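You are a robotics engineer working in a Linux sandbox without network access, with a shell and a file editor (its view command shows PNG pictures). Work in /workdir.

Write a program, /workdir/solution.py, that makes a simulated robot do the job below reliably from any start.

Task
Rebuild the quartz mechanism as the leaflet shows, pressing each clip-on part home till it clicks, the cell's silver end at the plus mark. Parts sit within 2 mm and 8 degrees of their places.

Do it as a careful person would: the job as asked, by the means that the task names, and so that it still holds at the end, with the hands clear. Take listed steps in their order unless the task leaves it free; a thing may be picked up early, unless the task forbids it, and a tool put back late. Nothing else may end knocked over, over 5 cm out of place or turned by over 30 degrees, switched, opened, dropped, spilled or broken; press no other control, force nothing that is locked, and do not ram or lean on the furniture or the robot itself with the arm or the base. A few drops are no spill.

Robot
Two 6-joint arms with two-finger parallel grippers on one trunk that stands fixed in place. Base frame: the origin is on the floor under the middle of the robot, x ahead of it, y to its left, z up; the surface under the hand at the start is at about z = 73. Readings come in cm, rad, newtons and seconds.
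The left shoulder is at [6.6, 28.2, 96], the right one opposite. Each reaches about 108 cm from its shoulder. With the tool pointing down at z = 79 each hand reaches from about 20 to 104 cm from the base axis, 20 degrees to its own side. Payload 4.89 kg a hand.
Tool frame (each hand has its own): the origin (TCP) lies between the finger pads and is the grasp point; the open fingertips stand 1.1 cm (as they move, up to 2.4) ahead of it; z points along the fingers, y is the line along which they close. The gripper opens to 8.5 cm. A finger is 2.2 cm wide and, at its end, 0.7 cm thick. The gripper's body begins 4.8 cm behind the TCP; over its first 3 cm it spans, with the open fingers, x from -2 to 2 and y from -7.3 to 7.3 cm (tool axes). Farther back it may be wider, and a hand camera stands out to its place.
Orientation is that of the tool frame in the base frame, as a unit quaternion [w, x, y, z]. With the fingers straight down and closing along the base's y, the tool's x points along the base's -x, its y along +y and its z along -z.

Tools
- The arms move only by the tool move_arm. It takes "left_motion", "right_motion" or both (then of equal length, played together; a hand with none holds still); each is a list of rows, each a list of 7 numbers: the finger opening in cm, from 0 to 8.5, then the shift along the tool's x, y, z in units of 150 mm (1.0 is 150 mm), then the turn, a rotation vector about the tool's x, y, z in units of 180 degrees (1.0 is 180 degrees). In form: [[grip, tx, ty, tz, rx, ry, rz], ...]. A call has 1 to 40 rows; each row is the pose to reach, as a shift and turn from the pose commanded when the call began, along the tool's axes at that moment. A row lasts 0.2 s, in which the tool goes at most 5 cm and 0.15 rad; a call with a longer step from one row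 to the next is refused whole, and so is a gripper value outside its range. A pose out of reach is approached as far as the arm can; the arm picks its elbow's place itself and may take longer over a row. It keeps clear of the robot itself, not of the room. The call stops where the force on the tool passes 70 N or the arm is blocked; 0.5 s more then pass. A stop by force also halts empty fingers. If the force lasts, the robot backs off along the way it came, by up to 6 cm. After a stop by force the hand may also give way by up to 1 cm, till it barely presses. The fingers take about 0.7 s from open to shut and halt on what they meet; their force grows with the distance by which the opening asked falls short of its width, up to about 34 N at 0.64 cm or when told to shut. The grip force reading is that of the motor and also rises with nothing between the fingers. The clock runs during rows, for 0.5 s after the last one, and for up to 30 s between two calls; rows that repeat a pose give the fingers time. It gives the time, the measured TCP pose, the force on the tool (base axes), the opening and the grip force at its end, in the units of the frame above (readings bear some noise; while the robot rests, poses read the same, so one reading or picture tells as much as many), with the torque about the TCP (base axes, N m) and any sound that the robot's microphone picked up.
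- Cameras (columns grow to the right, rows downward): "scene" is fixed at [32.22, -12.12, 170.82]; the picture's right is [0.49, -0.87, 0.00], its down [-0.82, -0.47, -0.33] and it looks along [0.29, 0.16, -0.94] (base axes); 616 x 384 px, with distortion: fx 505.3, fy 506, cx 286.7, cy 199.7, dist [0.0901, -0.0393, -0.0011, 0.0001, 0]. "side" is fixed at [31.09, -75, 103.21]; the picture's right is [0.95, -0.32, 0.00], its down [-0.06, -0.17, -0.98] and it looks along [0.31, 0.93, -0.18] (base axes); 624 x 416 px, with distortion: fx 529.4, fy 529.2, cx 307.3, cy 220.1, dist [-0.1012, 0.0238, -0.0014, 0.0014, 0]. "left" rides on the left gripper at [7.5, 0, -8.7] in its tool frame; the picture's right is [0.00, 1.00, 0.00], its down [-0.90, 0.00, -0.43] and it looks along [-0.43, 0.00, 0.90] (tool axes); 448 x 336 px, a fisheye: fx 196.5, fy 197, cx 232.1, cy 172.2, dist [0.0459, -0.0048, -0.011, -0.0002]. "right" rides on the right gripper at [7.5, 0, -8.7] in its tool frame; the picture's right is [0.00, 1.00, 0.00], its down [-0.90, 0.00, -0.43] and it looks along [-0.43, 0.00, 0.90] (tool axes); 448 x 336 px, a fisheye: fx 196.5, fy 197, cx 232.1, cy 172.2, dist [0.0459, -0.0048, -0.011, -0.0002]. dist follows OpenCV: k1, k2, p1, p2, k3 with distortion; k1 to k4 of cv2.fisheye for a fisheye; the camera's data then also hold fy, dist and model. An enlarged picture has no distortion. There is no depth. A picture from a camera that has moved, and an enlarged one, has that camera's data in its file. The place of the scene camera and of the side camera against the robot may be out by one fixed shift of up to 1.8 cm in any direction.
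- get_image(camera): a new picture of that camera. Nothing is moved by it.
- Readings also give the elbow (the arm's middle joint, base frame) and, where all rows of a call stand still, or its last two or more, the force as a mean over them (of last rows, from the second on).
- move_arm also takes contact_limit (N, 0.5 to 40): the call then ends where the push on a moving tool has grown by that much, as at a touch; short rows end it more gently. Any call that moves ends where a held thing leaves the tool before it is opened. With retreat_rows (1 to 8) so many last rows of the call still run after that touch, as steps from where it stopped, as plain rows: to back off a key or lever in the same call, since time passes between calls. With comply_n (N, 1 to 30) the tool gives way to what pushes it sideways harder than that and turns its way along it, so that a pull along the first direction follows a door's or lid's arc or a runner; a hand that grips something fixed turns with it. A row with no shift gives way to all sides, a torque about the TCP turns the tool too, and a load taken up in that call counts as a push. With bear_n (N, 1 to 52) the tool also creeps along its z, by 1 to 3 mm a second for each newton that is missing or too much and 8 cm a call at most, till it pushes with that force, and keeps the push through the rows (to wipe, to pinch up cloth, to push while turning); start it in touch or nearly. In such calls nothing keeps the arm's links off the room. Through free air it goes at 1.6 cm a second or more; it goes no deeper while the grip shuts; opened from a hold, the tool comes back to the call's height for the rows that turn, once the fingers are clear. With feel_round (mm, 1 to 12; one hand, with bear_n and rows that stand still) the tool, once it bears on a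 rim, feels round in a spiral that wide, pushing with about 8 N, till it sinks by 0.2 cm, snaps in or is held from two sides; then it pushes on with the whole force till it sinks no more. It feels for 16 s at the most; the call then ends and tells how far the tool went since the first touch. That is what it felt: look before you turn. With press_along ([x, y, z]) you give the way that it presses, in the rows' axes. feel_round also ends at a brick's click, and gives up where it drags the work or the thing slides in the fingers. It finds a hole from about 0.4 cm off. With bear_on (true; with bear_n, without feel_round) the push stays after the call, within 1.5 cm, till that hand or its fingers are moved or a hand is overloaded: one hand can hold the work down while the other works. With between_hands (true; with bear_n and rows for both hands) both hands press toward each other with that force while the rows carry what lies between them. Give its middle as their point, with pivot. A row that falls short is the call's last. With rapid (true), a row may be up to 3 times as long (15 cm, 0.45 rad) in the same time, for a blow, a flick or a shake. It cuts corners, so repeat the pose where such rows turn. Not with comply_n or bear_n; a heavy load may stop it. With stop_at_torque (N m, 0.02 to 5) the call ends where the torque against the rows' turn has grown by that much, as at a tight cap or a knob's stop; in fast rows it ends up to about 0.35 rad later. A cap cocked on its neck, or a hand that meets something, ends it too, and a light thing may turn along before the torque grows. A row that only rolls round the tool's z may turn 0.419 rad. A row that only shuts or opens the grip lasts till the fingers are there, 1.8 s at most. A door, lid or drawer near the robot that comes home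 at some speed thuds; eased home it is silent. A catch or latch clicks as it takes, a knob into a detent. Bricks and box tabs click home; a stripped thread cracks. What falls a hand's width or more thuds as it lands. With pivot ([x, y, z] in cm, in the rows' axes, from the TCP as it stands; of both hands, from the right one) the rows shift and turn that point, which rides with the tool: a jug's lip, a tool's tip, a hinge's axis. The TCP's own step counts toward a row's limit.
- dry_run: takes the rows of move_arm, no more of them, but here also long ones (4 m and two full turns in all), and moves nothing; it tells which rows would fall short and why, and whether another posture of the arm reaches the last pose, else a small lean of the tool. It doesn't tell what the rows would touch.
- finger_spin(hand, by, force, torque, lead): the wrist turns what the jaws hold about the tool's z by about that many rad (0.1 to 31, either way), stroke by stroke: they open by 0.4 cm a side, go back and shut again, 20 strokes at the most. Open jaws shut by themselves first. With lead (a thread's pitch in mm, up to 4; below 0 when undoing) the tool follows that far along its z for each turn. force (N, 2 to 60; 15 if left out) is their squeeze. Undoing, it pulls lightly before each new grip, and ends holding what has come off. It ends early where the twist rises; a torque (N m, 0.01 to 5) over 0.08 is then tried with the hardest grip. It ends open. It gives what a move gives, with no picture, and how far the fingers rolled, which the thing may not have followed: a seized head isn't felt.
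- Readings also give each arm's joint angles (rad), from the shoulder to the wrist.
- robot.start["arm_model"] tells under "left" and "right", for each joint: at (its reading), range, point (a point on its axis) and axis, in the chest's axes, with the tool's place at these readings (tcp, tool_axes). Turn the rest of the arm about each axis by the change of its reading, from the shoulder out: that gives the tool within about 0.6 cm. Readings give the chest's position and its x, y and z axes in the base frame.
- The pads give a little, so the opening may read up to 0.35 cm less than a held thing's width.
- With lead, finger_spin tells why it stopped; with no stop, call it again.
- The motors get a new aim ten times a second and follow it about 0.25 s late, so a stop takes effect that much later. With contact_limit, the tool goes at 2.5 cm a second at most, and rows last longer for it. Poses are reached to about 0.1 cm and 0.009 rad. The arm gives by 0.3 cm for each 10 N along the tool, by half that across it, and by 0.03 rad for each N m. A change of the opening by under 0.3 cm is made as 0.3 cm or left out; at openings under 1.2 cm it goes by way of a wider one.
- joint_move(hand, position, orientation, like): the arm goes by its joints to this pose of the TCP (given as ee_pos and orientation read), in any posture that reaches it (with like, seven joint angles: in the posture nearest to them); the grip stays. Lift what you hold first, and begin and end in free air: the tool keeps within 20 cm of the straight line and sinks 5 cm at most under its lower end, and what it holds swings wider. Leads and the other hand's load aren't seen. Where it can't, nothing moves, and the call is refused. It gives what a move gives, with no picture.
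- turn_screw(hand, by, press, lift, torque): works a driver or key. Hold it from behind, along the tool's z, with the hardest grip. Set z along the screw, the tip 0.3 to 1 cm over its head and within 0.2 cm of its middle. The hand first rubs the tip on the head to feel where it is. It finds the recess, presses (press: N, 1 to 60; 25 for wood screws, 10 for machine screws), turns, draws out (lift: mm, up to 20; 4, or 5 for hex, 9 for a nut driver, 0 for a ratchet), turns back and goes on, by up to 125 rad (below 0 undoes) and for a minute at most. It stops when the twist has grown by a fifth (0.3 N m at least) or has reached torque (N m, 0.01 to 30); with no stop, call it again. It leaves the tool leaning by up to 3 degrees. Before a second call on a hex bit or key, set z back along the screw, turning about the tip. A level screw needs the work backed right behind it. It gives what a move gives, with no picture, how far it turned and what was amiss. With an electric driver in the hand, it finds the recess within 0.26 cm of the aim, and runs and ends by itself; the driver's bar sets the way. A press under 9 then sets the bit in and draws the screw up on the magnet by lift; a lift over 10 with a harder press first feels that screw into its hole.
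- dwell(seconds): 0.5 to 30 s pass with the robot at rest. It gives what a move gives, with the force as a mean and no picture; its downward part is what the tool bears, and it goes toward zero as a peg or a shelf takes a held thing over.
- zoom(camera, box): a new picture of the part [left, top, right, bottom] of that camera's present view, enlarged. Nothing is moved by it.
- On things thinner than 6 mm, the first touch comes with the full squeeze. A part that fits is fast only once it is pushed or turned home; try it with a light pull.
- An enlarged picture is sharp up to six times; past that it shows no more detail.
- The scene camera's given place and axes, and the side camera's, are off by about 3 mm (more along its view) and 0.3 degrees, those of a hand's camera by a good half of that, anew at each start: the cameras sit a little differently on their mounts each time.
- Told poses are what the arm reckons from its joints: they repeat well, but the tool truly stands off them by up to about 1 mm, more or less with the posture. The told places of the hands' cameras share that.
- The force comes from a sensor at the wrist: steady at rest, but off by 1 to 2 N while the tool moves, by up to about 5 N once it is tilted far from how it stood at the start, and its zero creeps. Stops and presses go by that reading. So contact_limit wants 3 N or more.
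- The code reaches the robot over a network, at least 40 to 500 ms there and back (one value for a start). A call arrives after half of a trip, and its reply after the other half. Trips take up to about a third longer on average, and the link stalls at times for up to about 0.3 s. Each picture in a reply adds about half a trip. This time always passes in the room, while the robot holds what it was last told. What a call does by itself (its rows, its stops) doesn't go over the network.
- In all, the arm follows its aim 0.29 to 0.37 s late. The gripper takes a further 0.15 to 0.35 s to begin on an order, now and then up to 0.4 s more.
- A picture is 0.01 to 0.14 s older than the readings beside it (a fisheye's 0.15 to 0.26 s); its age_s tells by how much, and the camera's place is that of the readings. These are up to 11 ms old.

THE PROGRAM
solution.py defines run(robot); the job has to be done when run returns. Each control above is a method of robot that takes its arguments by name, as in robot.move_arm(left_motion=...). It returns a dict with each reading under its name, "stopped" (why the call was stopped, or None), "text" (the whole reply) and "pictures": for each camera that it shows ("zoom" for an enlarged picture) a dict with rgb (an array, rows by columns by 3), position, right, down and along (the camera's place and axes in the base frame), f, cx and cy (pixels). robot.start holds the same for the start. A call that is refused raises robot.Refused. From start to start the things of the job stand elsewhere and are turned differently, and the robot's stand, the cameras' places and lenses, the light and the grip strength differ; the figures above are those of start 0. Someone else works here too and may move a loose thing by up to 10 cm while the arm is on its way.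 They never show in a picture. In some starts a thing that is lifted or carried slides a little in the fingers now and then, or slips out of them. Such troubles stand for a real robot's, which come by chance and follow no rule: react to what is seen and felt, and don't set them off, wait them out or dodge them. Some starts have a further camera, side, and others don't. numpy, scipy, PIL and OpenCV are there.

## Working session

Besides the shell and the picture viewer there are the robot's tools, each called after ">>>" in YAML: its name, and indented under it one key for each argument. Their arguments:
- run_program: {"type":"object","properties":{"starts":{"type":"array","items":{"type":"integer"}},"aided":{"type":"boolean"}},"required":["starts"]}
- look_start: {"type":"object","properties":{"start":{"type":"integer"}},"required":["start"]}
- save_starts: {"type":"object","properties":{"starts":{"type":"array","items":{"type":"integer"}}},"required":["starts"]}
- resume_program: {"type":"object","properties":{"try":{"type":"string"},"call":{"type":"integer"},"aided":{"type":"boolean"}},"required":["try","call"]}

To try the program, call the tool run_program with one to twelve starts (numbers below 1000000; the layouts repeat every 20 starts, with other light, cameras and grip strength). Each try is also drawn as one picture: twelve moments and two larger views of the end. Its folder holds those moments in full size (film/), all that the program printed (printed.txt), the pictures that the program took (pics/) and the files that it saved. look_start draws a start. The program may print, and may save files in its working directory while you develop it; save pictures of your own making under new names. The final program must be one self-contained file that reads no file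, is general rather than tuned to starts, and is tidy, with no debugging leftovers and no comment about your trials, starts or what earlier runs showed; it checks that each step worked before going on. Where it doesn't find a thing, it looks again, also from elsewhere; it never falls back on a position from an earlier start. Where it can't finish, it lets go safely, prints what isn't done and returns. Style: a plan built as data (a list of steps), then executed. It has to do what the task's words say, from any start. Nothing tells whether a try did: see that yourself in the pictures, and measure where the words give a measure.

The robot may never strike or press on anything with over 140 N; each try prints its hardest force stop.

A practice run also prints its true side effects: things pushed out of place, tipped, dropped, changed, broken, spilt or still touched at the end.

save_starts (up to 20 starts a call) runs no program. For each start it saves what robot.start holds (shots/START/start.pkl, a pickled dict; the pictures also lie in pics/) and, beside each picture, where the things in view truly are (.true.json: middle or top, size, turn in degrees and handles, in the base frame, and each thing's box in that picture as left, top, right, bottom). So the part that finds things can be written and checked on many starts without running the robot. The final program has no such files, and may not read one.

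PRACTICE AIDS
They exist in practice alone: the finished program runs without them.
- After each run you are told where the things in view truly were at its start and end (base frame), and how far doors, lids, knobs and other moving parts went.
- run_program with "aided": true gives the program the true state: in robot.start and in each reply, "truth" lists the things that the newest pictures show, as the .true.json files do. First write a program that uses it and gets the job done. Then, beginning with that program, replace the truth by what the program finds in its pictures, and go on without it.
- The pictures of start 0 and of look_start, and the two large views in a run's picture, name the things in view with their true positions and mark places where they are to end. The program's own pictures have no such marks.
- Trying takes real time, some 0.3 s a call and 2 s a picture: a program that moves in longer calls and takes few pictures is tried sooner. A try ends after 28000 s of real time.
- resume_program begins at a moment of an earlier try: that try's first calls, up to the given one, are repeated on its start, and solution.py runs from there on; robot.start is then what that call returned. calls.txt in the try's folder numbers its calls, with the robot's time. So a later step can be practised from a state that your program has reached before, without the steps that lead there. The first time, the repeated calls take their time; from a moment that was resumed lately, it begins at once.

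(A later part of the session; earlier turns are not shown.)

>>> run_program:
  starts: [11,12,17]
  aided: true

```text
start 11: the program ran to its end; ended at 543 s after 313 calls; force stops 0; side effects: none; picture: runs/030_start11/film.png
truly, at the start (base frame, cm): stator plate middle [58.4, -20.4, 75.0], turned -84.0 degrees; copper coil middle [50.8, -11.0, 75.5], turned -84.0 degrees; rotor middle [51.1, 37.9, 73.9], turned 31.0 degrees; white gear middle [62.4, 7.4, 73.8], turned 96.0 degrees; yellow gear middle [38.1, 11.7, 73.7], turned 144.0 degrees; blue gear middle [44.1, 32.0, 75.5], turned -65.0 degrees; red gear middle [48.7, 22.0, 75.4], turned -65.0 degrees; green gear middle [41.3, 24.7, 75.4], turned -65.0 degrees; circuit card middle [51.2, -16.2, 74.9], turned -84.0 degrees; bridge plate middle [57.0, -12.8, 75.0], turned -84.0 degrees; gold contact middle [52.1, -21.8, 74.9], turned -84.0 degrees; silver contact middle [52.5, -26.1, 74.9], turned -84.0 degrees; smoky cover middle [64.2, 29.8, 74.1], turned -106.0 degrees; setting wheel middle [42.9, -0.9, 73.6], turned 70.0 degrees; hanger plate middle [58.6, -25.5, 75.0], turned -84.0 degrees; red cell middle [34.8, -19.0, 73.7], turned -19.0 degrees
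truly, at the end (base frame, cm): stator plate middle [58.3, -20.3, 75.0], turned -84.0 degrees; copper coil middle [50.8, -11.1, 75.5], turned -85.0 degrees; rotor middle [51.1, 37.9, 73.9], turned 31.0 degrees; white gear middle [62.4, 7.4, 73.8], turned 96.0 degrees; yellow gear middle [38.1, 11.7, 73.7], turned 144.0 degrees; blue gear middle [44.1, 32.0, 75.5], turned -65.0 degrees; red gear middle [48.7, 22.0, 75.4], turned -65.0 degrees; green gear middle [41.3, 24.7, 75.4], turned -65.0 degrees; circuit card middle [51.2, -16.3, 74.9], turned -84.0 degrees; bridge plate middle [57.0, -12.9, 75.0], turned -89.0 degrees; gold contact middle [52.1, -21.7, 74.9], turned -84.0 degrees; silver contact middle [52.6, -26.1, 74.9], turned -84.0 degrees; smoky cover middle [64.4, 30.3, 74.1], turned -106.0 degrees; setting wheel middle [42.9, -1.0, 73.6], turned 70.0 degrees; hanger plate middle [58.5, -25.5, 75.0], turned -84.0 degrees; red cell middle [36.4, -13.4, 73.7], turned -35.0 degrees
put_back red cell the left arm was stopped on its way
sim time 543.0 cpu 28

start 12: the program ran to its end; ended at 693 s after 359 calls; force stops 0; side effects: none; picture: runs/030_start12/film.png
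truly, at the start (base frame, cm): stator plate middle [68.0, -21.5, 75.0], turned -83.0 degrees; copper coil middle [60.4, -12.2, 75.5], turned -83.0 degrees; rotor middle [59.9, 38.3, 73.9], turned 68.0 degrees; white gear middle [46.0, 13.7, 73.8], turned 24.0 degrees; yellow gear middle [55.3, 35.5, 73.7], turned -117.0 degrees; blue gear middle [62.0, 24.9, 75.5], turned -97.0 degrees; red gear middle [60.8, 13.9, 75.4], turned -97.0 degrees; green gear middle [55.8, 20.1, 75.4], turned -97.0 degrees; circuit card middle [60.8, -17.4, 74.9], turned -83.0 degrees; bridge plate middle [66.6, -13.9, 75.0], turned -83.0 degrees; gold contact middle [61.7, -23.0, 74.9], turned -83.0 degrees; silver contact middle [62.2, -27.2, 74.9], turned -83.0 degrees; smoky cover middle [45.1, -14.2, 74.1], turned 64.0 degrees; setting wheel middle [79.8, -21.3, 73.6], turned 111.0 degrees; hanger plate middle [68.2, -26.6, 75.0], turned -83.0 degrees; red cell middle [53.8, -11.2, 74.7], turned -119.0 degrees
truly, at the end (base frame, cm): stator plate middle [68.0, -21.6, 75.0], turned -84.0 degrees; copper coil middle [60.5, -12.3, 75.5], turned -84.0 degrees; rotor middle [59.9, 38.3, 73.9], turned 68.0 degrees; white gear middle [46.0, 13.7, 73.8], turned 24.0 degrees; yellow gear middle [55.3, 35.5, 73.7], turned -117.0 degrees; blue gear middle [62.0, 24.9, 75.5], turned -97.0 degrees; red gear middle [60.8, 13.9, 75.4], turned -97.0 degrees; green gear middle [55.8, 20.1, 75.4], turned -97.0 degrees; circuit card middle [60.8, -17.4, 74.9], turned -83.0 degrees; bridge plate middle [66.5, -14.0, 75.0], turned -85.0 degrees; gold contact middle [61.7, -22.8, 74.9], turned -83.0 degrees; silver contact middle [62.1, -27.2, 74.9], turned -83.0 degrees; smoky cover middle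 [45.1, -14.3, 74.1], turned 64.0 degrees; setting wheel middle [79.8, -21.4, 73.6], turned 113.0 degrees; hanger plate middle [68.1, -26.6, 75.0], turned -83.0 degrees; red cell middle [54.1, -11.4, 74.7], turned -119.0 degrees
take gold contact not found: gold contact
sim time 693.2 cpu 70

start 17: the program ran to its end; ended at 595 s after 370 calls; force stops 0; side effects: none; picture: runs/030_start17/film.png
truly, at the start (base frame, cm): stator plate middle [56.0, -30.6, 75.0], turned -90.0 degrees; copper coil middle [49.6, -20.4, 75.5], turned -90.0 degrees; rotor middle [32.8, -3.9, 73.9], turned -74.0 degrees; white gear middle [61.3, 14.0, 73.8], turned 153.0 degrees; yellow gear middle [38.9, 21.5, 73.7], turned 131.0 degrees; blue gear middle [46.6, 14.6, 75.5], turned -90.0 degrees; red gear middle [46.6, 3.6, 75.4], turned -90.0 degrees; green gear middle [41.0, 9.1, 75.4], turned -90.0 degrees; circuit card middle [49.4, -25.6, 74.9], turned -90.0 degrees; bridge plate middle [55.6, -22.8, 75.0], turned -90.0 degrees; gold contact middle [49.6, -31.3, 74.9], turned -90.0 degrees; silver contact middle [49.6, -35.5, 74.9], turned -90.0 degrees; smoky cover middle [38.2, -8.7, 74.1], turned -120.0 degrees; setting wheel middle [61.2, -20.2, 73.6], turned -121.0 degrees; hanger plate middle [55.7, -35.6, 75.0], turned -90.0 degrees; red cell middle [36.0, -26.9, 73.7], turned 28.0 degrees
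truly, at the end (base frame, cm): stator plate middle [56.0, -30.5, 75.0], turned -90.0 degrees; copper coil middle [49.7, -20.5, 75.5], turned -90.0 degrees; rotor middle [32.8, -3.9, 73.9], turned -74.0 degrees; white gear middle [61.3, 14.0, 73.8], turned 153.0 degrees; yellow gear middle [38.9, 21.5, 73.7], turned 131.0 degrees; blue gear middle [46.6, 14.6, 75.5], turned -90.0 degrees; red gear middle [46.6, 3.6, 75.4], turned -90.0 degrees; green gear middle [41.0, 9.1, 75.4], turned -90.0 degrees; circuit card middle [49.4, -25.7, 74.9], turned -90.0 degrees; bridge plate middle [55.6, -22.8, 75.0], turned -91.0 degrees; gold contact middle [49.7, -31.1, 74.9], turned -90.0 degrees; silver contact middle [49.7, -35.5, 74.9], turned -90.0 degrees; smoky cover middle [38.3, -8.6, 74.1], turned -119.0 degrees; setting wheel middle [61.3, -20.1, 73.6], turned -121.0 degrees; hanger plate middle [55.7, -35.7, 75.0], turned -90.0 degrees; red cell middle [36.0, -26.8, 73.7], turned 28.0 degrees
take gold contact not found: gold contact
sim time 595.4 cpu 69
```

```bash
cd /workdir && python3 sm.py 030 | cut -c1-200; grep -E "HELD" runs/030_start1[127]/log.txt | awk -F'change' '{print $1 $2}' | grep -E "cell|wheel|cover|coil" | cut -c16-140 | head -30
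```

```text
030_start11 probes 00000000000000000000
  c28 stator p ? see0.85 held[e39:0.89~0.06] H[] pr0  seatNone 
  c43 circuit  ? see0.95 held[e52:0.97~0.02] H[] pr0  seatNone 
  c56 bridge p ? see0.93 held[e66:0.82~0.08] H[] pr0  seatNone 
  c70 silver c ? see0.92 held[e82:0.80~0.01] H[] pr0  seatNone 
  c86 gold con ? see0.79 held[e98:0.87~0.03] H[] pr0  seatNone 
  c102 hanger p ? see0.87 held[e112:0.86~0.04] H[] pr0  seatNone 
  c116 stator p ? see0.88 held[e126:0.86~0.04] H[] pr0  seatNone 
  c130 circuit  ? see0.94 held[e139:0.89~0.03] H[] pr0  seatNone 
  c143 bridge p ? see0.93 held[e153:0.86~0.01] H[] pr0  seatNone 
  c157 silver c ? see0.82 held[e166:0.83~0.01] H[] pr0  seatNone 
  c170 gold con ? see0.70 held[e182:0.86~0.04] H[] pr0  seatNone 
  c186 hanger p ? see0.85 held[e196:0.87~0.01] H[] pr0  seatNone 
  c200 copper c ? see0.61 held[e209:0.60~0.02] H[] pr0  seatNone 
  c213 setting  ? see0.79 held[e223:0.58~0.02] H[] pr0  seatNone 
  c227 red cell ? see0.92 held[e238:0.66~0.04] H[] pr0  seatNone 
  c242 smoky co ? see0.47[0.03, 0.02] held[e254:0.74~0.49] H[] pr0  seatNone 
  c259 copper c ? see0.62 held[e268:0.67~0.01] H[] pr0  seatNone 
  c272 setting  ? see0.73 held[e282:0.51~0.01] H[] pr0  seatNone 
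  c286 red cell ? see0.90 held[e296:0.71~0.01] H[] pr0  seatNone c297 in row 11 (left hand): the held thing left the tool | put_back red cell the left arm was stopped on its way
  c299 smoky co ? see0.87[0.03, 0.38] held[e309:0.86~0.02] H[] pr0  seatNone 
030_start12 probes 00000000000000000000
  c28 stator p ? see0.87 held[e39:0.76~0.02] H[] pr0  seatNone 
  c43 circuit  ? see0.95 held[e52:0.90~0.01] H[] pr0  seatNone 
  c56 bridge p ? see0.94 held[e66:0.90~0.04] H[] pr0  seatNone 
  c70 silver c ? see0.93 held[e79:0.95~0.03] H[] pr0  seatNone 
  c83 gold con ? see0.76 held[e92:0.87~0.01] H[] pr0  seatNone 
  c96 hanger p ? see0.75 held[e106:0.66~0.03] H[] pr0  seatNone 
  c110 stator p ? see0.93 held[e120:0.77~0.03] H[] pr0  seatNone 
  c124 circuit  ? see0.56 held[e133:0.71~0.03] H[] pr0  seatNone 
  c137 bridge p ? see0.93 held[e147:0.82~0.04] H[] pr0  seatNone 
  c151 silver c ? see0.62 held[e160:0.93~0.06] H[] pr0  seatNone 
  c164 gold con ? see0.63 held[] H[] pr0  seatNone take gold contact not found: gold contact
  c235 hanger p ? see0.88 held[e245:0.63~0.04] H[] pr0  seatNone 
  c249 copper c ? see0.64 held[e258:0.63~0.01] H[] pr0  seatNone 
  c262 setting  ? see0.62 held[e272:0.63~0.02] H[] pr0  seatNone 
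  c276 red cell ? see0.81 held[e286:0.64~0.02] H[] pr0  seatNone 
  c290 smoky co ? see0.87[1.1, 0.07] held[e300:0.81~0.03] H[] pr0  seatNone 
  c304 copper c ? see0.68 held[e313:0.58~0.02] H[] pr0  seatNone 
  c317 setting  ? see0.63 held[e327:0.64~0.02] H[] pr0  seatNone 
  c331 red cell ? see0.76 held[e341:0.67~0.04] H[] pr0  seatNone 
  c345 smoky co ? see0.82[1.17, 0.05] held[e355:0.74~0.01] H[] pr0  seatNone 
030_start17 probes 00000000000000000000
  c34 stator p ? see0.95 held[e44:0.84~0.04] H[] pr0  seatNone 
  c48 circuit  ? see0.92 held[e57:0.76~0.02] H[] pr0  seatNone 
  c61 bridge p ? see0.96 held[e71:0.93~0.04] H[] pr0  seatNone 
  c75 silver c ? see0.87 held[e84:0.79~0.02] H[] pr0  seatNone 
  c88 gold con ? see0.83 held[e97:0.89~0.02] H[] pr0  seatNone 
  c101 hanger p ? see0.90 held[e111:0.88~0.01] H[] pr0  seatNone 
  c115 stator p ? see0.91 held[e126:0.80~0.01] H[] pr0  seatNone 
  c130 circuit  ? see0.93 held[e139:0.88~0.04] H[] pr0  seatNone 
  c143 bridge p ? see0.95 held[e153:0.96~0.01] H[] pr0  seatNone 
  c157 silver c ? see0.58 held[e169:0.79~0.04] H[] pr0  seatNone 
  c173 gold con ? see0.51 held[] H[] pr0  seatNone take gold contact not found: gold contact
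  c244 hanger p ? see0.94 held[e254:0.87~0.01] H[] pr0  seatNone 
  c258 copper c ? see0.74 held[e267:0.47~0.04] H[] pr0  seatNone 
  c271 setting  ? see0.69 held[e281:0.62~0.05] H[] pr0  seatNone 
  c285 red cell ? see0.93 held[e295:0.81~0.01] H[] pr0  seatNone 
  c299 smoky co ? see0.75[0.08, 0.32] held[e309:0.76~0.07] H[] pr0  seatNone 
  c313 copper c ? see0.79 held[e322:0.62~0.03] H[] pr0  seatNone 
  c326 setting  ? see0.72 held[e336:0.69~0.02] H[] pr0  seatNone 
  c340 red cell ? see0.92 held[e352:0.83~0.03] H[] pr0  seatNone 
  c356 smoky co ? see0.89[0.34, 0.07] held[e366:0.74~0.03] H[] pr0  seatNone 
1/log.txt:   HELD copper coil [ 0.594 -0.018 -3.196]  [-0.007 -0.018  0.014] tilt [-0.7  0. ] sup 0.6 pic 209
1/log.txt:   HELD setting wheel [ 0.029 -0.008 -2.934]  [ 0.017 -0.008 -0.011] tilt [-0.4 -0. ] sup 0.58 pic 223
1/log.txt:   HELD red cell [-0.046  0.006 -2.909]  [-0.039  0.006  0.001] tilt [0.7 0. ] sup 0.66 pic 238
1/log.txt:   HELD smoky cover [ 0.525 -0.08  -3.371]  [ 0.491 -0.08  -0.316] tilt [ 0.4 -0. ] sup 0.74 pic 254
1/log.txt:   HELD copper coil [ 0.626 -0.011 -3.18 ]  [-0.015 -0.011  0.001] tilt [-0.1 -0. ] sup 0.67 pic 268
1/log.txt:   HELD setting wheel [ 0.021 -0.007 -2.838]  [-0.009 -0.007 -0.005] tilt [0.3 0. ] sup 0.51 pic 282
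1/log.txt:   HELD red cell [ 0.014  0.013 -2.845]  [ 0.001  0.013 -0.008] tilt [0.2 0. ] sup 0.71 pic 296
1/log.txt:   HELD smoky cover [ 0.002  0.005 -3.115]  [0.018 0.005 0.008] tilt [0.3 0. ] sup 0.86 pic 309
2/log.txt:   HELD copper coil [ 0.665  0.014 -3.243]  [0.009 0.014 0.002] tilt [ 0. -0.] sup 0.63 pic 258
2/log.txt:   HELD setting wheel [-0.03   0.01  -2.889]  [-0.017  0.01  -0.012] tilt [-0.5 -0. ] sup 0.63 pic 272
2/log.txt:   HELD red cell [ 0.031  0.018 -2.907]  [ 0.01   0.018 -0.006] tilt [-0.4  0. ] sup 0.64 pic 286
2/log.txt:   HELD smoky cover [ 0.023  0.029 -3.076]  [ 0.001  0.029 -0.019] tilt [-0.7  0. ] sup 0.81 pic 300
2/log.txt:   HELD copper coil [ 0.572 -0.01  -3.257]  [-0.02  -0.01  -0.015] tilt [ 1.3 -0. ] sup 0.58 pic 313
2/log.txt:   HELD setting wheel [-0.055  0.014 -2.852]  [-0.017  0.014 -0.009] tilt [-0.4 -0. ] sup 0.64 pic 327
2/log.txt:   HELD red cell [-0.048  0.013 -2.883]  [-0.037  0.013 -0.001] tilt [-0.2  0. ] sup 0.67 pic 341
2/log.txt:   HELD smoky cover [ 0.013  0.007 -3.098]  [ 0.002  0.007 -0.002] tilt [-0. -0.] sup 0.74 pic 355
7/log.txt:   HELD copper coil [ 0.614  0.026 -3.157]  [0.036 0.026 0.013] tilt [-0.8  0. ] sup 0.47 pic 267
7/log.txt:   HELD setting wheel [ 0.046  0.001 -2.887]  [ 0.047  0.001 -0.013] tilt [-0.5  0. ] sup 0.62 pic 281
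7/log.txt:   HELD red cell [-0.025  0.003 -2.869]  [-0.014  0.003 -0.001] tilt [0.7 0. ] sup 0.81 pic 295
7/log.txt:   HELD smoky cover [ 0.067 -0.009 -3.095]  [ 0.073 -0.009 -0.021] tilt [-1. -0.] sup 0.76 pic 309
7/log.txt:   HELD copper coil [ 0.615 -0.01  -3.185]  [ 0.03  -0.01   0.004] tilt [-0.1  0. ] sup 0.62 pic 322
7/log.txt:   HELD setting wheel [ 0.041 -0.002 -2.875]  [ 0.018 -0.002 -0.014] tilt [-0.6  0. ] sup 0.69 pic 336
7/log.txt:   HELD red cell [-0.018  0.003 -2.847]  [ 0.034  0.003 -0.012] tilt [-0.2  0. ] sup 0.83 pic 352
7/log.txt:   HELD smoky cover [ 0.047  0.002 -3.062]  [ 0.027  0.002 -0.017] tilt [-0.2 -0. ] sup 0.74 pic 366
```

```bash
cd /workdir && awk '/== take smoky/{n++} n==1' runs/030_start11/log.txt | grep -E "fit|HOLE|LIKE" | head -6 | cut -c1-150; grep -E "LIKELIEST smoky|find leaflet" runs/030_start11/log.txt; awk '/== take gold/{n++} n==2' runs/030_start12/log.txt | grep -E "fit" | head -4 | cut -c1-150; awk '/== take white/{n++} n==1' runs/027_start15/log.txt | grep -E "fit" | head -4 | cut -c1-150; grep -E "LIKELIEST white|find leaflet" runs/027_start15/log.txt;  grep -E "LIKELIEST rotor|find leaflet" runs/027_start12/log.txt; for f in runs/02[67]*/log.txt; do echo -n "$(echo $f | grep -o 'start[0-9]*') "; grep -m1 "find housing" $f | awk -F'[][]' '{printf "%s | ", $2}'; grep -m1 "find leaflet" $f | cut -c16-; done
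```

```text
   fit161 smoky cover measure pic[245] sup 0.46 at [64.464 30.764 72.965] yaw 73.7 d [-0.02 -0.   -0.04] r [ 0.  -0.   1.7]
   fit162 smoky cover measure pic[245] sup 0.47 at [64.424 30.624 72.965] yaw 73.7 d [ 0.06 -0.04 -0.03] r [ 0.  -0.  -2.3]
   fit163 smoky cover measure pic[245] sup 0.12 at [64.348 30.775 72.997] yaw 71.3 d [-0.01 -0.07 -0.  ] r [0.  0.  3.3]
   HOLE 0.03
   HOLE 0.02
   fit164 smoky cover measure_held pic[254] sup 0.36 at [39.125 -1.293 80.34 ] yaw -90.0 d [-0.03  0.01 -0.01] r [0.  0.2 0. ]
   find leaflet 0.84 [71.7  0.8 73. ] -102
   LIKELIEST smoky cover 0.22 [64.7 31.5 73. ]
   fit121 other measure_in_slot pic[166] sup 0.57 at [ 61.633 -22.978  73.997] yaw -83.4 d [-0.01 -0.01 -0.01] r [ 0.   0.  -0.4]
   fit122 other measure_in_slot pic[166] sup 0.44 at [ 61.632 -22.985  74.002] yaw -82.8 d [ 0.   -0.01 -0.  ] r [ 0.  -0.   0.2]
   fit123 other measure_in_slot pic[166] sup 0.47 at [ 61.631 -22.975  74.001] yaw -83.5 d [-0.01  0.   -0.  ] r [ 0.  -0.  -0.5]
   fit124 other measure_in_slot pic[166] sup 0.27 at [ 61.631 -22.98   73.997] yaw -83.4 d [ 0. -0. -0.] r [0. 0. 0.]
   fit86 white gear measure pic[115] sup 0.32 at [35.839  4.3   76.065] yaw -2.7 d [0.   0.01 0.01] r [-0.  -0.  -2.7]
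   fit87 white gear measure pic[115] sup 0.24 at [35.799  4.211 76.046] yaw 6.3 d [ 0.01 -0.02 -0.  ] r [-0.  -0.   0.9]
   fit88 white gear measure pic[115] sup 0.29 at [35.836  4.286 76.06 ] yaw 7.0 d [0.02 0.03 0.01] r [-0.  -0.  -0.2]
   fit89 white gear measure pic[117] sup 0.38 at [35.914  4.327 76.062] yaw -2.2 d [-0.    0.01  0.01] r [-0.  -0.  -2.2]
   find leaflet 0.92 [72.2 -3.7 75. ] -88
   LIKELIEST white gear 0.64 [36.3  4.5 75. ]
   LIKELIEST white gear 0.47 [36.3  4.5 75. ]
   LIKELIEST white gear 0.33 [36.3  4.5 75. ]
   LIKELIEST white gear 0.23 [36.3  4.5 75. ]
   LIKELIEST white gear 0.16 [36.3  4.5 75. ]
   LIKELIEST white gear 0.13 [ 79.2 -25.7  73. ]
   LIKELIEST white gear 0.13 [ 83.5 -25.7  73. ]
   LIKELIEST white gear 0.13 [89.5 19.7 74. ]
   find leaflet 0.91 [78.8 14.3 75. ] -98
   LIKELIEST rotor 0.59 [59.7 38.  73. ]
   LIKELIEST rotor 0.37 [58.  29.7 73. ]
   LIKELIEST rotor 0.26 [58.  29.7 73. ]
   LIKELIEST rotor 0.28 [93.5 34.5 74. ]
   LIKELIEST rotor 0.2 [58.  29.7 73. ]
   LIKELIEST rotor 0.13 [58.  29.7 73. ]
   LIKELIEST rotor 0.09 [57.8 29.7 73. ]
   LIKELIEST rotor 0.08 [58.  29.8 73. ]
   LIKELIEST rotor 0.09 [58.  29.5 73. ]
   LIKELIEST rotor 0.09 [58.  29.7 73. ]
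   LIKELIEST rotor 0.1 [58.  29.8 73. ]
   LIKELIEST rotor 0.06 [58.  29.7 73. ]
start0 63.7  7.7 73.  |  0.9 [76.5 10.2 74. ] -86
start1 53.8  2.8 74.  |  0.9 [69.5  1.3 74. ] -102
start10 69.  -2.3 73.  |  0.93 [84.  -7.3 74. ] -92
start2 54.   2.7 74.  |  0.88 [70.2  4.8 73. ] -100
start3 63.8  2.7 74.  |  0.93 [81.8  5.2 74. ] -84
start4 53.8  7.7 73.  |  0.92 [73.5 11.  73. ] -80
start6 63.7  7.7 74.  |  0.91 [79.  -2.2 74. ] -88
start7 74.2  2.8 73.  |  0.84 [90.2  6.  75. ] -98
start8 63.8  7.7 74.  |  0.88 [78.  18.5 75. ] -92
start9 54.2 12.5 74.  |  0.9 [73.  19.3 75. ] -100
start11 53.8  2.8 74.  |  0.84 [71.7  0.8 73. ] -102
start12 63.7  2.5 74.  |  0.91 [78.8 14.3 75. ] -98
start13 69.   7.7 74.  |  0.91 [85.  17.3 74. ] -80
start14 58.8 12.5 74.  |  0.91 [77.3 18.8 75. ] -90
start15 54.   2.7 74.  |  0.92 [72.2 -3.7 75. ] -88
start16 74.   2.8 73.  |  0.78 [92.2  6.8 74. ] -86
start17 53.7 -7.2 73.  |  0.76 [ 66.  -17.7  75. ] -82
start18 73.8  2.8 74.  |  0.91 [87.3 11.7 74. ] -80
start19 58.7  7.8 74.  |  0.9 [77.5 -0.7 75. ] -80
start4 53.5  7.7 73.  |  0.92 [73.3 10.5 75. ] -80
```

```bash
cd /workdir && wc -l src/*.py && ls runs | tail -30
```

```text
  197 src/a_geometry.py
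  164 src/b_models.py
  136 src/c_fitting.py
  154 src/d_hand.py
   59 src/e_parts.py
  159 src/f_finding.py
  195 src/g_seeing.py
  301 src/h_work.py
   14 src/head.py
   43 src/i_plan.py
 1422 total
025_start0
025_start1
025_start2
025_start3
025_start5
026_start0
026_start1
026_start10
026_start2
026_start3
026_start4
026_start6
026_start7
026_start8
026_start9
027_start11
027_start12
027_start13
027_start14
027_start15
027_start16
027_start17
027_start18
027_start19
027_start4
028_start17
029_start17
030_start11
030_start12
030_start17
```

```bash
cd /workdir && cat src/head.py src/a_geometry.py src/b_models.py
```

```text
"""Rebuilds the quartz mechanism, part by part, in the order of its leaflet.

The hand cameras find the parts by colour, then measure them by fitting edge models: where each
lies, how it sits in the fingers and where its seat is. The last millimetres go by feel.
"""

import re
from collections import Counter, namedtuple
from itertools import product

import cv2
import numpy as np
from numpy.linalg import inv, norm
from scipy.spatial.transform import Rotation
# ---------------------------------------------------------------- geometry

def pose(x=0.0, y=0.0, z=0.0, yaw=0.0):
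    """A 4 x 4 pose: a turn about z, then a shift."""
    c, s = np.cos(yaw), np.sin(yaw)
    return np.array([[c, -s, 0, x], [s, c, 0, y], [0, 0, 1, z], [0, 0, 0, 1.0]])


def twist(shift=(0, 0, 0), turn=(0, 0, 0)):
    """A pose from a shift and a rotation vector."""
    T = np.eye(4)
    T[:3, :3] = Rotation.from_rotvec(turn).as_matrix()
    T[:3, 3] = shift
    return T


def untwist(T):
    """The shift and the rotation vector of a pose, as six numbers."""
    return np.concatenate([T[:3, 3], Rotation.from_matrix(T[:3, :3]).as_rotvec()])


def carry(T, points):
    return np.asarray(points, float) @ T[:3, :3].T + T[:3, 3]


def about(point, turn):
    """A turn about a point."""
    return twist(point, turn) @ twist(-np.asarray(point, float))


def above(T, height):
    return pose(z=max(height - T[2, 3], 0)) @ T


def yaw_of(T):
    return np.arctan2(T[1, 0], T[0, 0])


def wrap(angle, period=2 * np.pi):
    return (angle + period / 2) % period - period / 2


def unit(v):
    return v / (np.linalg.norm(v, axis=-1, keepdims=True) + 1e-12)


def cross2(a, b):
    return a[..., 0] * b[..., 1] - a[..., 1] * b[..., 0]


def line_edge(a, b, step):
    """Points and tangents along a straight edge, its ends left out."""
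    a, b = np.asarray(a, float), np.asarray(b, float)
    n = max(1, int(np.linalg.norm(b - a) / step + 0.3))
    along = (np.arange(n)[:, None] + 0.7) / (n + 0.4)
    return np.hstack([a + along * (b - a), np.tile(unit(b - a), (n, 1))])


def ring_edge(x, y, r, z, step):
    """Points and tangents round a level circle."""
    a = np.linspace(0, 2 * np.pi, max(8, int(2 * np.pi * r / step + 0.3)), endpoint=False)
    c, s = np.cos(a), np.sin(a)
    return np.column_stack([x + r * c, y + r * s, z + 0 * a, -s, c, 0 * a])


def within_layer(points, eye, z0, z1):
    """The ends, in plan, of each line of sight's stretch between two heights."""
    way = eye - points
    rise = np.where(np.abs(way[:, 2]) < 1e-9, 1e-9, way[:, 2])
    t = np.sort([(z0 - points[:, 2]) / rise, (z1 - points[:, 2]) / rise], axis=0).clip(0, 1)
    a, b = (points[:, :2] + k[:, None] * way[:, :2] for k in t)
    return a, b, t[1] > t[0]


SKIN = 0.012


class Prism:
    """An upright prism. Its outline runs anticlockwise; holes are (x, y, r)."""

    def __init__(self, outline, z0, z1, holes=(), foot=True):
        self.outline, self.z0, self.z1 = np.array(outline, float), z0, z1
        self.holes, self.foot = holes, foot
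        self.sides = np.roll(self.outline, -1, axis=0) - self.outline
        inward = unit(self.sides)[:, ::-1] * [-1, 1]
        self.core = self.outline + SKIN * (inward + np.roll(inward, 1, axis=0))

    def edges(self, eye, step):
        found = [ring_edge(x, y, r, self.z1, step) for x, y, r in self.holes]
        for a, side in zip(self.outline, self.sides):
            for z in (self.z0, self.z1) if self.foot and self.z1 > self.z0 else (self.z1,):
                found.append(line_edge([*a, z], [*(a + side), z], step))
            if self.z1 - self.z0 > 0.35:
                found.append(line_edge([*a, self.z0], [*a, self.z1], step))
        return np.vstack(found)

    def crest(self, step):
        return np.vstack([np.linspace([*a, self.z1], [*(a + side), self.z1], 2 + int(norm(side) / step))
                          for a, side in zip(self.outline, self.sides)])

    def covers(self, plan):
        """Which of these points in plan lie inside the outline."""
        p, q = self.core, np.roll(self.core, -1, axis=0)
        x, y = plan[:, :1], plan[:, 1:2]
        at = p[:, 0] + (y - p[:, 1]) * (q[:, 0] - p[:, 0]) / (q[:, 1] - p[:, 1] + 1e-12)
        return (((p[:, 1] > y) != (q[:, 1] > y)) & (x < at)).sum(axis=1) % 2 == 1

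    def hides(self, points, eye):
        if self.z1 <= self.z0:
            return np.zeros(len(points), bool)
        a, b, met = within_layer(points, eye, self.z0 + SKIN, self.z1 - SKIN)
        met &= (np.maximum(a, b) > self.core.min(axis=0)).all(axis=1)
        met &= (np.minimum(a, b) < self.core.max(axis=0)).all(axis=1)
        a, b = a[met, None], b[met, None]
        p, q = self.core, np.roll(self.core, -1, axis=0)
        crossed = ((cross2(b - a, p - a) * cross2(b - a, q - a) < 0)
                   & (cross2(q - p, a - p) * cross2(q - p, b - p) < 0))
        met[met] = crossed.any(axis=1) | self.covers(a[:, 0])
        return met


def box(x0, x1, y0, y1, z0, z1, **more):
    return Prism([(x0, y0), (x1, y0), (x1, y1), (x0, y1)], z0, z1, **more)


class Post:
    """An upright cylinder, or a cone if its top has another radius; rims: which are seen."""

    def __init__(self, x, y, r, z0, z1, top=None, bore=None, rims=(0, 1)):
        self.at, self.r, self.z0, self.z1 = np.array([x, y], float), r, z0, z1
        self.top, self.bore, self.rims = top or r, bore, rims

    def edges(self, eye, step):
        ends = [(self.r, self.z0), (self.top, self.z1)]
        found = [ring_edge(*self.at, *ends[k], step) for k in self.rims]
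        if self.bore:
            found.append(ring_edge(*self.at, self.bore, self.z1, step))
        way = eye[:2] - self.at
        r_at_eye = self.r + (self.top - self.r) * (eye[2] - self.z0) / (self.z1 - self.z0)
        if np.hypot(*way) > 1.2 * abs(r_at_eye):
            for sign in (-1, 1):
                a = np.arctan2(way[1], way[0]) + sign * np.arccos(r_at_eye / np.hypot(*way))
                out = np.array([np.cos(a), np.sin(a)])
                found.append(line_edge(*([*(self.at + r * out), z] for r, z in ends), step))
        return np.vstack(found or [np.zeros((0, 6))])

    def crest(self, step):
        return np.vstack([ring_edge(*self.at, self.r + (self.top - self.r) * share,
                                    self.z0 + (self.z1 - self.z0) * share, step)[:, :3]
                          for share in np.linspace(0, 1, 2 + int((self.z1 - self.z0) / 0.5))])

    def hides(self, points, eye):
        a, b, met = within_layer(points, eye, self.z0 + SKIN, self.z1 - SKIN)
        t = (((self.at - a) * (b - a)).sum(axis=1) / (((b - a) ** 2).sum(axis=1) + 1e-12)).clip(0, 1)
        gap = np.linalg.norm(a + t[:, None] * (b - a) - self.at, axis=1)
        return met & (gap < min(self.r, self.top) - SKIN)


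class Turned:
    """A solid in a pose of its own."""

    def __init__(self, solid, T):
        self.solid, self.T = solid, T

    def edges(self, eye, step):
        found = self.solid.edges(carry(inv(self.T), eye), step)
        return np.hstack([carry(self.T, found[:, :3]), found[:, 3:] @ self.T[:3, :3].T])

    def crest(self, step):
        return carry(self.T, self.solid.crest(step))

    def hides(self, points, eye):
        return self.solid.hides(carry(inv(self.T), points), carry(inv(self.T), eye))


class Lines:
    """Straight edges that hide nothing."""

    def __init__(self, ends):
        self.ends = ends

    def edges(self, eye, step):
        return np.vstack([line_edge(a, b, step) for a, b in self.ends])

    def hides(self, points, eye):
        return np.zeros(len(points), bool)


def hidden(points, eye, things):
    """Which points the things, given as (solids, pose), hide from the eye."""
    out = np.zeros(len(points), bool)
    for solids, T in things:
        back = inv(T)
        local, local_eye = carry(back, points), carry(back, eye)
        for solid in solids:
            out |= solid.hides(local, local_eye)
    return out
# ---------------------------------------------------------------- shapes, in cm
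# The housing's frame: x to the plus mark, y to the cell, z up from its floor.

def peg(x, y, r, z0, z1, tip=0.05):
    return [Post(x, y, r, z0, z1 - 0.21, rims=(0,)), Post(x, y, r, z1 - 0.21, z1, top=tip, rims=(1,))]


def socket(x0, x1, y0, y1, wall_x, wall_y, z0=0.0, z1=0.485):
    return [box(x0 - wall_x, x1 + wall_x, y0 - wall_y, y1 + wall_y, z0, z1), box(x0, x1, y0, y1, z1, z1)]


ARBORS = {"rotor": (-2.7, -2.5, 0.0), "white gear": (-1.7, -1.309, 0.294),
          "yellow gear": (-0.269, -2.309, 0.514), "blue gear": (0.992, -1.248, 0.735),
          "red gear": (2.302, -2.558, 0.956), "green gear": (2.9, -0.337, 0.956)}
PILLARS = [(-2.0, -4.0), (4.0, -4.0), (-0.3, -0.1)]
FLOOR_HEIGHT = 1.47
RIM = 0.39


def housing_shape():
    arm, bar = 0.357, 0.07
    plus = np.array([(arm, -bar), (arm, bar), (bar, bar)])
    plus = np.vstack([plus @ pose(yaw=k * np.pi / 2)[:2, :2].T for k in range(4)])
    shape = [box(-5.04, 5.04, -4.752, 4.836, RIM, RIM), box(-4.813, 4.813, -4.525, 4.609, RIM, RIM),
             box(-4.813, 4.813, 0.95, 1.106, 0, 0.4), box(-1.39, 1.39, 4.836, 5.867, 0, 0),
             Prism(plus + (3.897, 3.428), 0, 0), box(-4.242, -3.58, 3.469, 3.787, 0, 0)]
    shape += socket(-2.653, 1.253, 0.534, 0.789, 0.19, 0.166)
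    for name, (x, y, z) in ARBORS.items():
        shape += peg(x, y, 0.122, z, 3.4 if name == "green gear" else 1.8, 0.04)
        shape += [Post(x, y, 0.28, 0, z)] if z else []
    for x, y in PILLARS:
        shape += [Post(x, y, 0.3, 0, 1.935)] + peg(x, y, 0.147, 1.935, 2.365)
    shape += peg(-3.9, -3.0, 0.149, 0, 0.814) + peg(-3.9, 0.05, 0.149, 0, 0.814)
    for side in (-1, 1):
        shape += peg(side * 4.63, -4.33, 0.197, 0, 1.1, 0.08) + peg(side * 4.63, 0.73, 0.197, 0, 1.1, 0.08)
        shape += peg(side * 0.8, 5.397, 0.175, 0, 0.604)
        shape += socket(*sorted((side * 2.583, side * 2.801)), 2.709, 3.993, 0.185, 0.202)
        clip = sorted((side * 1.514, side * 1.888))
        shape += [box(*clip, 2.314, 2.576, 0, 1.245), box(*clip, 4.126, 4.389, 0, 1.245),
                  box(*clip, 2.576, 4.126, 0, 0.49)]
    return shape


def gear_shape(teeth, tip, height):
    angles = (np.arange(teeth)[:, None] + [-0.44, -0.17, 0.17, 0.44]) * 2 * np.pi / teeth
    outline = np.dstack([np.cos(angles), np.sin(angles)]) * (tip - np.array([[0.11], [0], [0], [0.11]]))
    return [Prism(outline.reshape(-1, 2), 0, 0.135, foot=False),
            Post(0, 0, 0.28, 0.4 if height > 1 else 0.15, height, bore=0.14, rims=(1,))]


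BRIDGE = [(-2.4, -4.4), (-1.6, -4.4), (-0.8, -3), (2, -3.3), (3.6, -4.4), (4.4, -4.4), (4.4, -3.6),
          (0.2, 0.3), (-0.8, 0.3), (-2.2, -0.9), (-3.2, -2.2), (-3.2, -2.9)]
BRIDGE_MIDDLE = np.array([0.0, -2.05])
COVER_HOLE = np.array([2.89, 1.46])


def bridge_shape():
    holes = [(*(at - BRIDGE_MIDDLE), 0.2) for at in np.array(PILLARS)]
    bumps = [Post(*(at[:2] - BRIDGE_MIDDLE), 0.24, 0.266, 0.296, rims=(1,))
             for at in np.array(list(ARBORS.values())[:5])]
    return [Prism(BRIDGE - BRIDGE_MIDDLE, 0, 0.266, holes)] + bumps


HOUSING = housing_shape()
SHAPES = {
    "stator plate": [Prism([(-0.476, -1.906), (1.939, -1.906), (1.939, -0.148), (0.482, -0.148),
                            (0.482, 1.94), (-0.476, 1.94)], 0, 0.145,
                           [(0, -1.525, 0.211), (0, 1.525, 0.211), (1.2, -1.025, 0.554)])],
    "rotor": [Post(0, 0, 0.453, 0, 0.184), Post(0, 0, 0.38, 0.184, 0.5, rims=()),
              Post(0, 0, 0.28, 0.5, 1.85, bore=0.14, rims=(1,))],
    "copper coil": [box(-0.486, 0.486, -1.917, 1.917, 0, 0.148, holes=[(0, -1.525, 0.2), (0, 1.525, 0.2)]),
                    box(-0.5, 0.5, 1.047, 1.138, 0.148, 1.248), box(-0.5, 0.5, -1.138, -1.047, 0.148, 1.248)],
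    "circuit card": [box(-1.9, 1.9, -0.083, 0.083, 0, 1.85)],
    "white gear": gear_shape(40, 1.26, 1.57),
    "yellow gear": gear_shape(46, 1.465, 1.36),
    "blue gear": gear_shape(43, 1.36, 1.14),
    "red gear": gear_shape(49, 1.56, 0.91),
    "green gear": gear_shape(26, 0.86, 0.92),
    "bridge plate": bridge_shape(),
    "silver contact": [box(-0.064, 0.064, -0.6, 0.6, 0.18, 1.8)],
    "gold contact": [box(-0.064, 0.064, -0.6, 0.6, 0.18, 1.8)],
    "smoky cover": [box(-5.03, 5.03, -2.925, 2.925, 0, 2.05, holes=[(*COVER_HOLE, 0.3)])],
    "hanger plate": [Prism([(-1.5, -0.5), (1.5, -0.5), (1.5, 1.4), (0.7, 2.5), (-0.7, 2.5), (-1.5, 1.4)],
                           0, 0.135, [(-0.8, 0, 0.224), (0.8, 0, 0.224), (0, 1.5, 0.425)])],
    "setting wheel": [Post(0, 0, 0.75, 0, 1.03), Post(0, 0, 0.75, 1.03, 1.13, top=0.65, rims=(1,))],
    "red cell": [Turned(post, twist((0, 0, 0.72), (0, np.pi / 2, 0))) for post in (
        Post(0, 0, 0.72, -2.42, 1.364), Post(0, 0, 0.72, 1.364, 2.42, rims=(1,)), Post(0, 0, 0.266, 2.42, 2.525))],
}

# The boards hold these parts ready, on pegs or leaning in slots. Their frames lie on the table.
BOARDS = {
    "parts board": {"stator plate": (1.54, 5.47, 1.86), "copper coil": (-7.86, -0.94, 1.86),
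                    "bridge plate": (-6.05, 5.01, 1.86), "hanger plate": (7.34, 4.15, 1.86),
                    "circuit card": (-2.71, -0.97, 1.0), "gold contact": (2.92, -1.0, 1.0),
                    "silver contact": (7.16, -1.0, 1.0)},
    "gear board": {"blue gear": (-5.5, 2.84, 1.86), "red gear": (5.5, 2.84, 1.86),
                   "green gear": (0.0, -2.75, 1.86)},
}
SLOTS = {"circuit card": socket(-1.99, 1.99, -0.15, 0.15, 0.39, 0.38, 0, 0.65),
         "gold contact": socket(-0.135, 0.135, -0.665, 0.665, 0.395, 0.4, 0, 0.65),
         "silver contact": socket(-0.135, 0.135, -0.665, 0.665, 0.395, 0.4, 0, 0.65)}
JIG = [box(-7.2, 7.2, -5.35, 5.35, -FLOOR_HEIGHT, -0.9), box(-5.6, 5.6, -5.35, 5.35, -FLOOR_HEIGHT, 0)]
SHAPES.update({
    "housing": HOUSING + JIG,
    "leaflet": [box(-21, 21, 0.58 * z, 0.58 * z + 1, z - 1, z) for z in np.arange(1, 28, 1.5)],
    "parts board": [box(-9.9, 9.9, -8.53, 8.53, 0, 1)]
    + [Post(x, y, 0.2, 1, 2.2) for x in (-6.35, -2.75) for y in (-5.0, -6.9)]
    + [box(x - 1, x + 1, y - 1, y + 1, 1, 2.6) for x, y, _ in BOARDS["parts board"].values()],
    "gear board": [box(-8.1, 8.1, -5.48, 5.48, 0, 1)]
    + [Post(x, y, 0.28, 1, 2.7) for x in (-5.5, 0, 5.5) for y in (2.84, -2.75)],
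})

# The hand's frame is the tool's, turned upright: z up, x toward the camera.
UPRIGHT = np.diag([1.0, -1, -1, 1])
PAD_HALF, PAD_THICK, PAD_LONG = 1.1, 0.662, 3.705


def tip_depth(gap):
    """How far below the hand's origin the fingers end; they swing on links."""
    return np.sqrt(5.715 ** 2 - (gap / 2 - 0.575) ** 2) - 3.236


def finger_shape(gap):
    z, shape = -tip_depth(gap), []
    for side in (-1, 1):
        pad, back, link = (sorted(side * (gap / 2 + np.array(span)))
                           for span in ((-0.03, 0.72), (0.7, 1.35), (0.4, 2.2)))
        shape += [box(-PAD_HALF, PAD_HALF, *pad, z, z + PAD_LONG), box(-0.8, 0.8, *back, z + 0.6, z + PAD_LONG),
                  box(-1.4, 1.4, *link, z + PAD_LONG, z + 8)]
    return shape


def pad_lines(gap, side):
    """The edges of one pad that its hand's camera sees."""
    x, tip = PAD_HALF, -tip_depth(gap)
    low, end, top = tip + 0.65, tip + 0.315, tip + PAD_LONG
    face, seam, back = side * (gap / 2 + np.array([0, 0.158, PAD_THICK]))
    return [Lines([((x, face, top), (x, back, top)), ((x, seam, low), (x, seam, top)),
                   ((x, back, low), (x, back, top)), ((-x, face, top), (-x, seam, top)),
                   ((x, face, top), (-x, face, top)), ((-x, face, low + 0.4), (-x, face, top)),
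                   ((x, face, end), (x, back, end))])]


def cloud(shape, T, step=0.12):
    """Points along the upper edges of a shape."""
    return carry(T, np.vstack([solid.crest(step) for solid in shape]))


def clearance(points, hand, shut, opened):
    """The room that points leave to a hand that comes from above and moves its fingers."""
    x, y, z = carry(inv(hand), points).T
    y, tip, room = np.abs(y), -tip_depth(shut), np.inf
    for back, front, near, far, low in (
            (-PAD_HALF, PAD_HALF, shut / 2, opened / 2 + 0.72, tip),
            (-0.8, 0.8, shut / 2, opened / 2 + 1.35, tip + 0.6),
            (-1.6, 1.6, -1, opened / 2 + 2.4, tip + 3.2), (-2, 2, -1, 7.3, 4), (-4, 4, -1, 4.5, 7.5),
            (-6.5, 11, -1, 2, 7), (-6.5, 6.5, -1, 6.5, 18)):
        beyond = np.array([back - x, x - front, near - y, y - far, low - z])
        room = np.minimum(room, norm(beyond.clip(0), axis=0) + beyond.max(axis=0).clip(None, 0))
    return np.min(room, initial=np.inf)


def radius_of(name):
    return norm(cloud(SHAPES[name], np.eye(4))[:, :2], axis=1).max()
```

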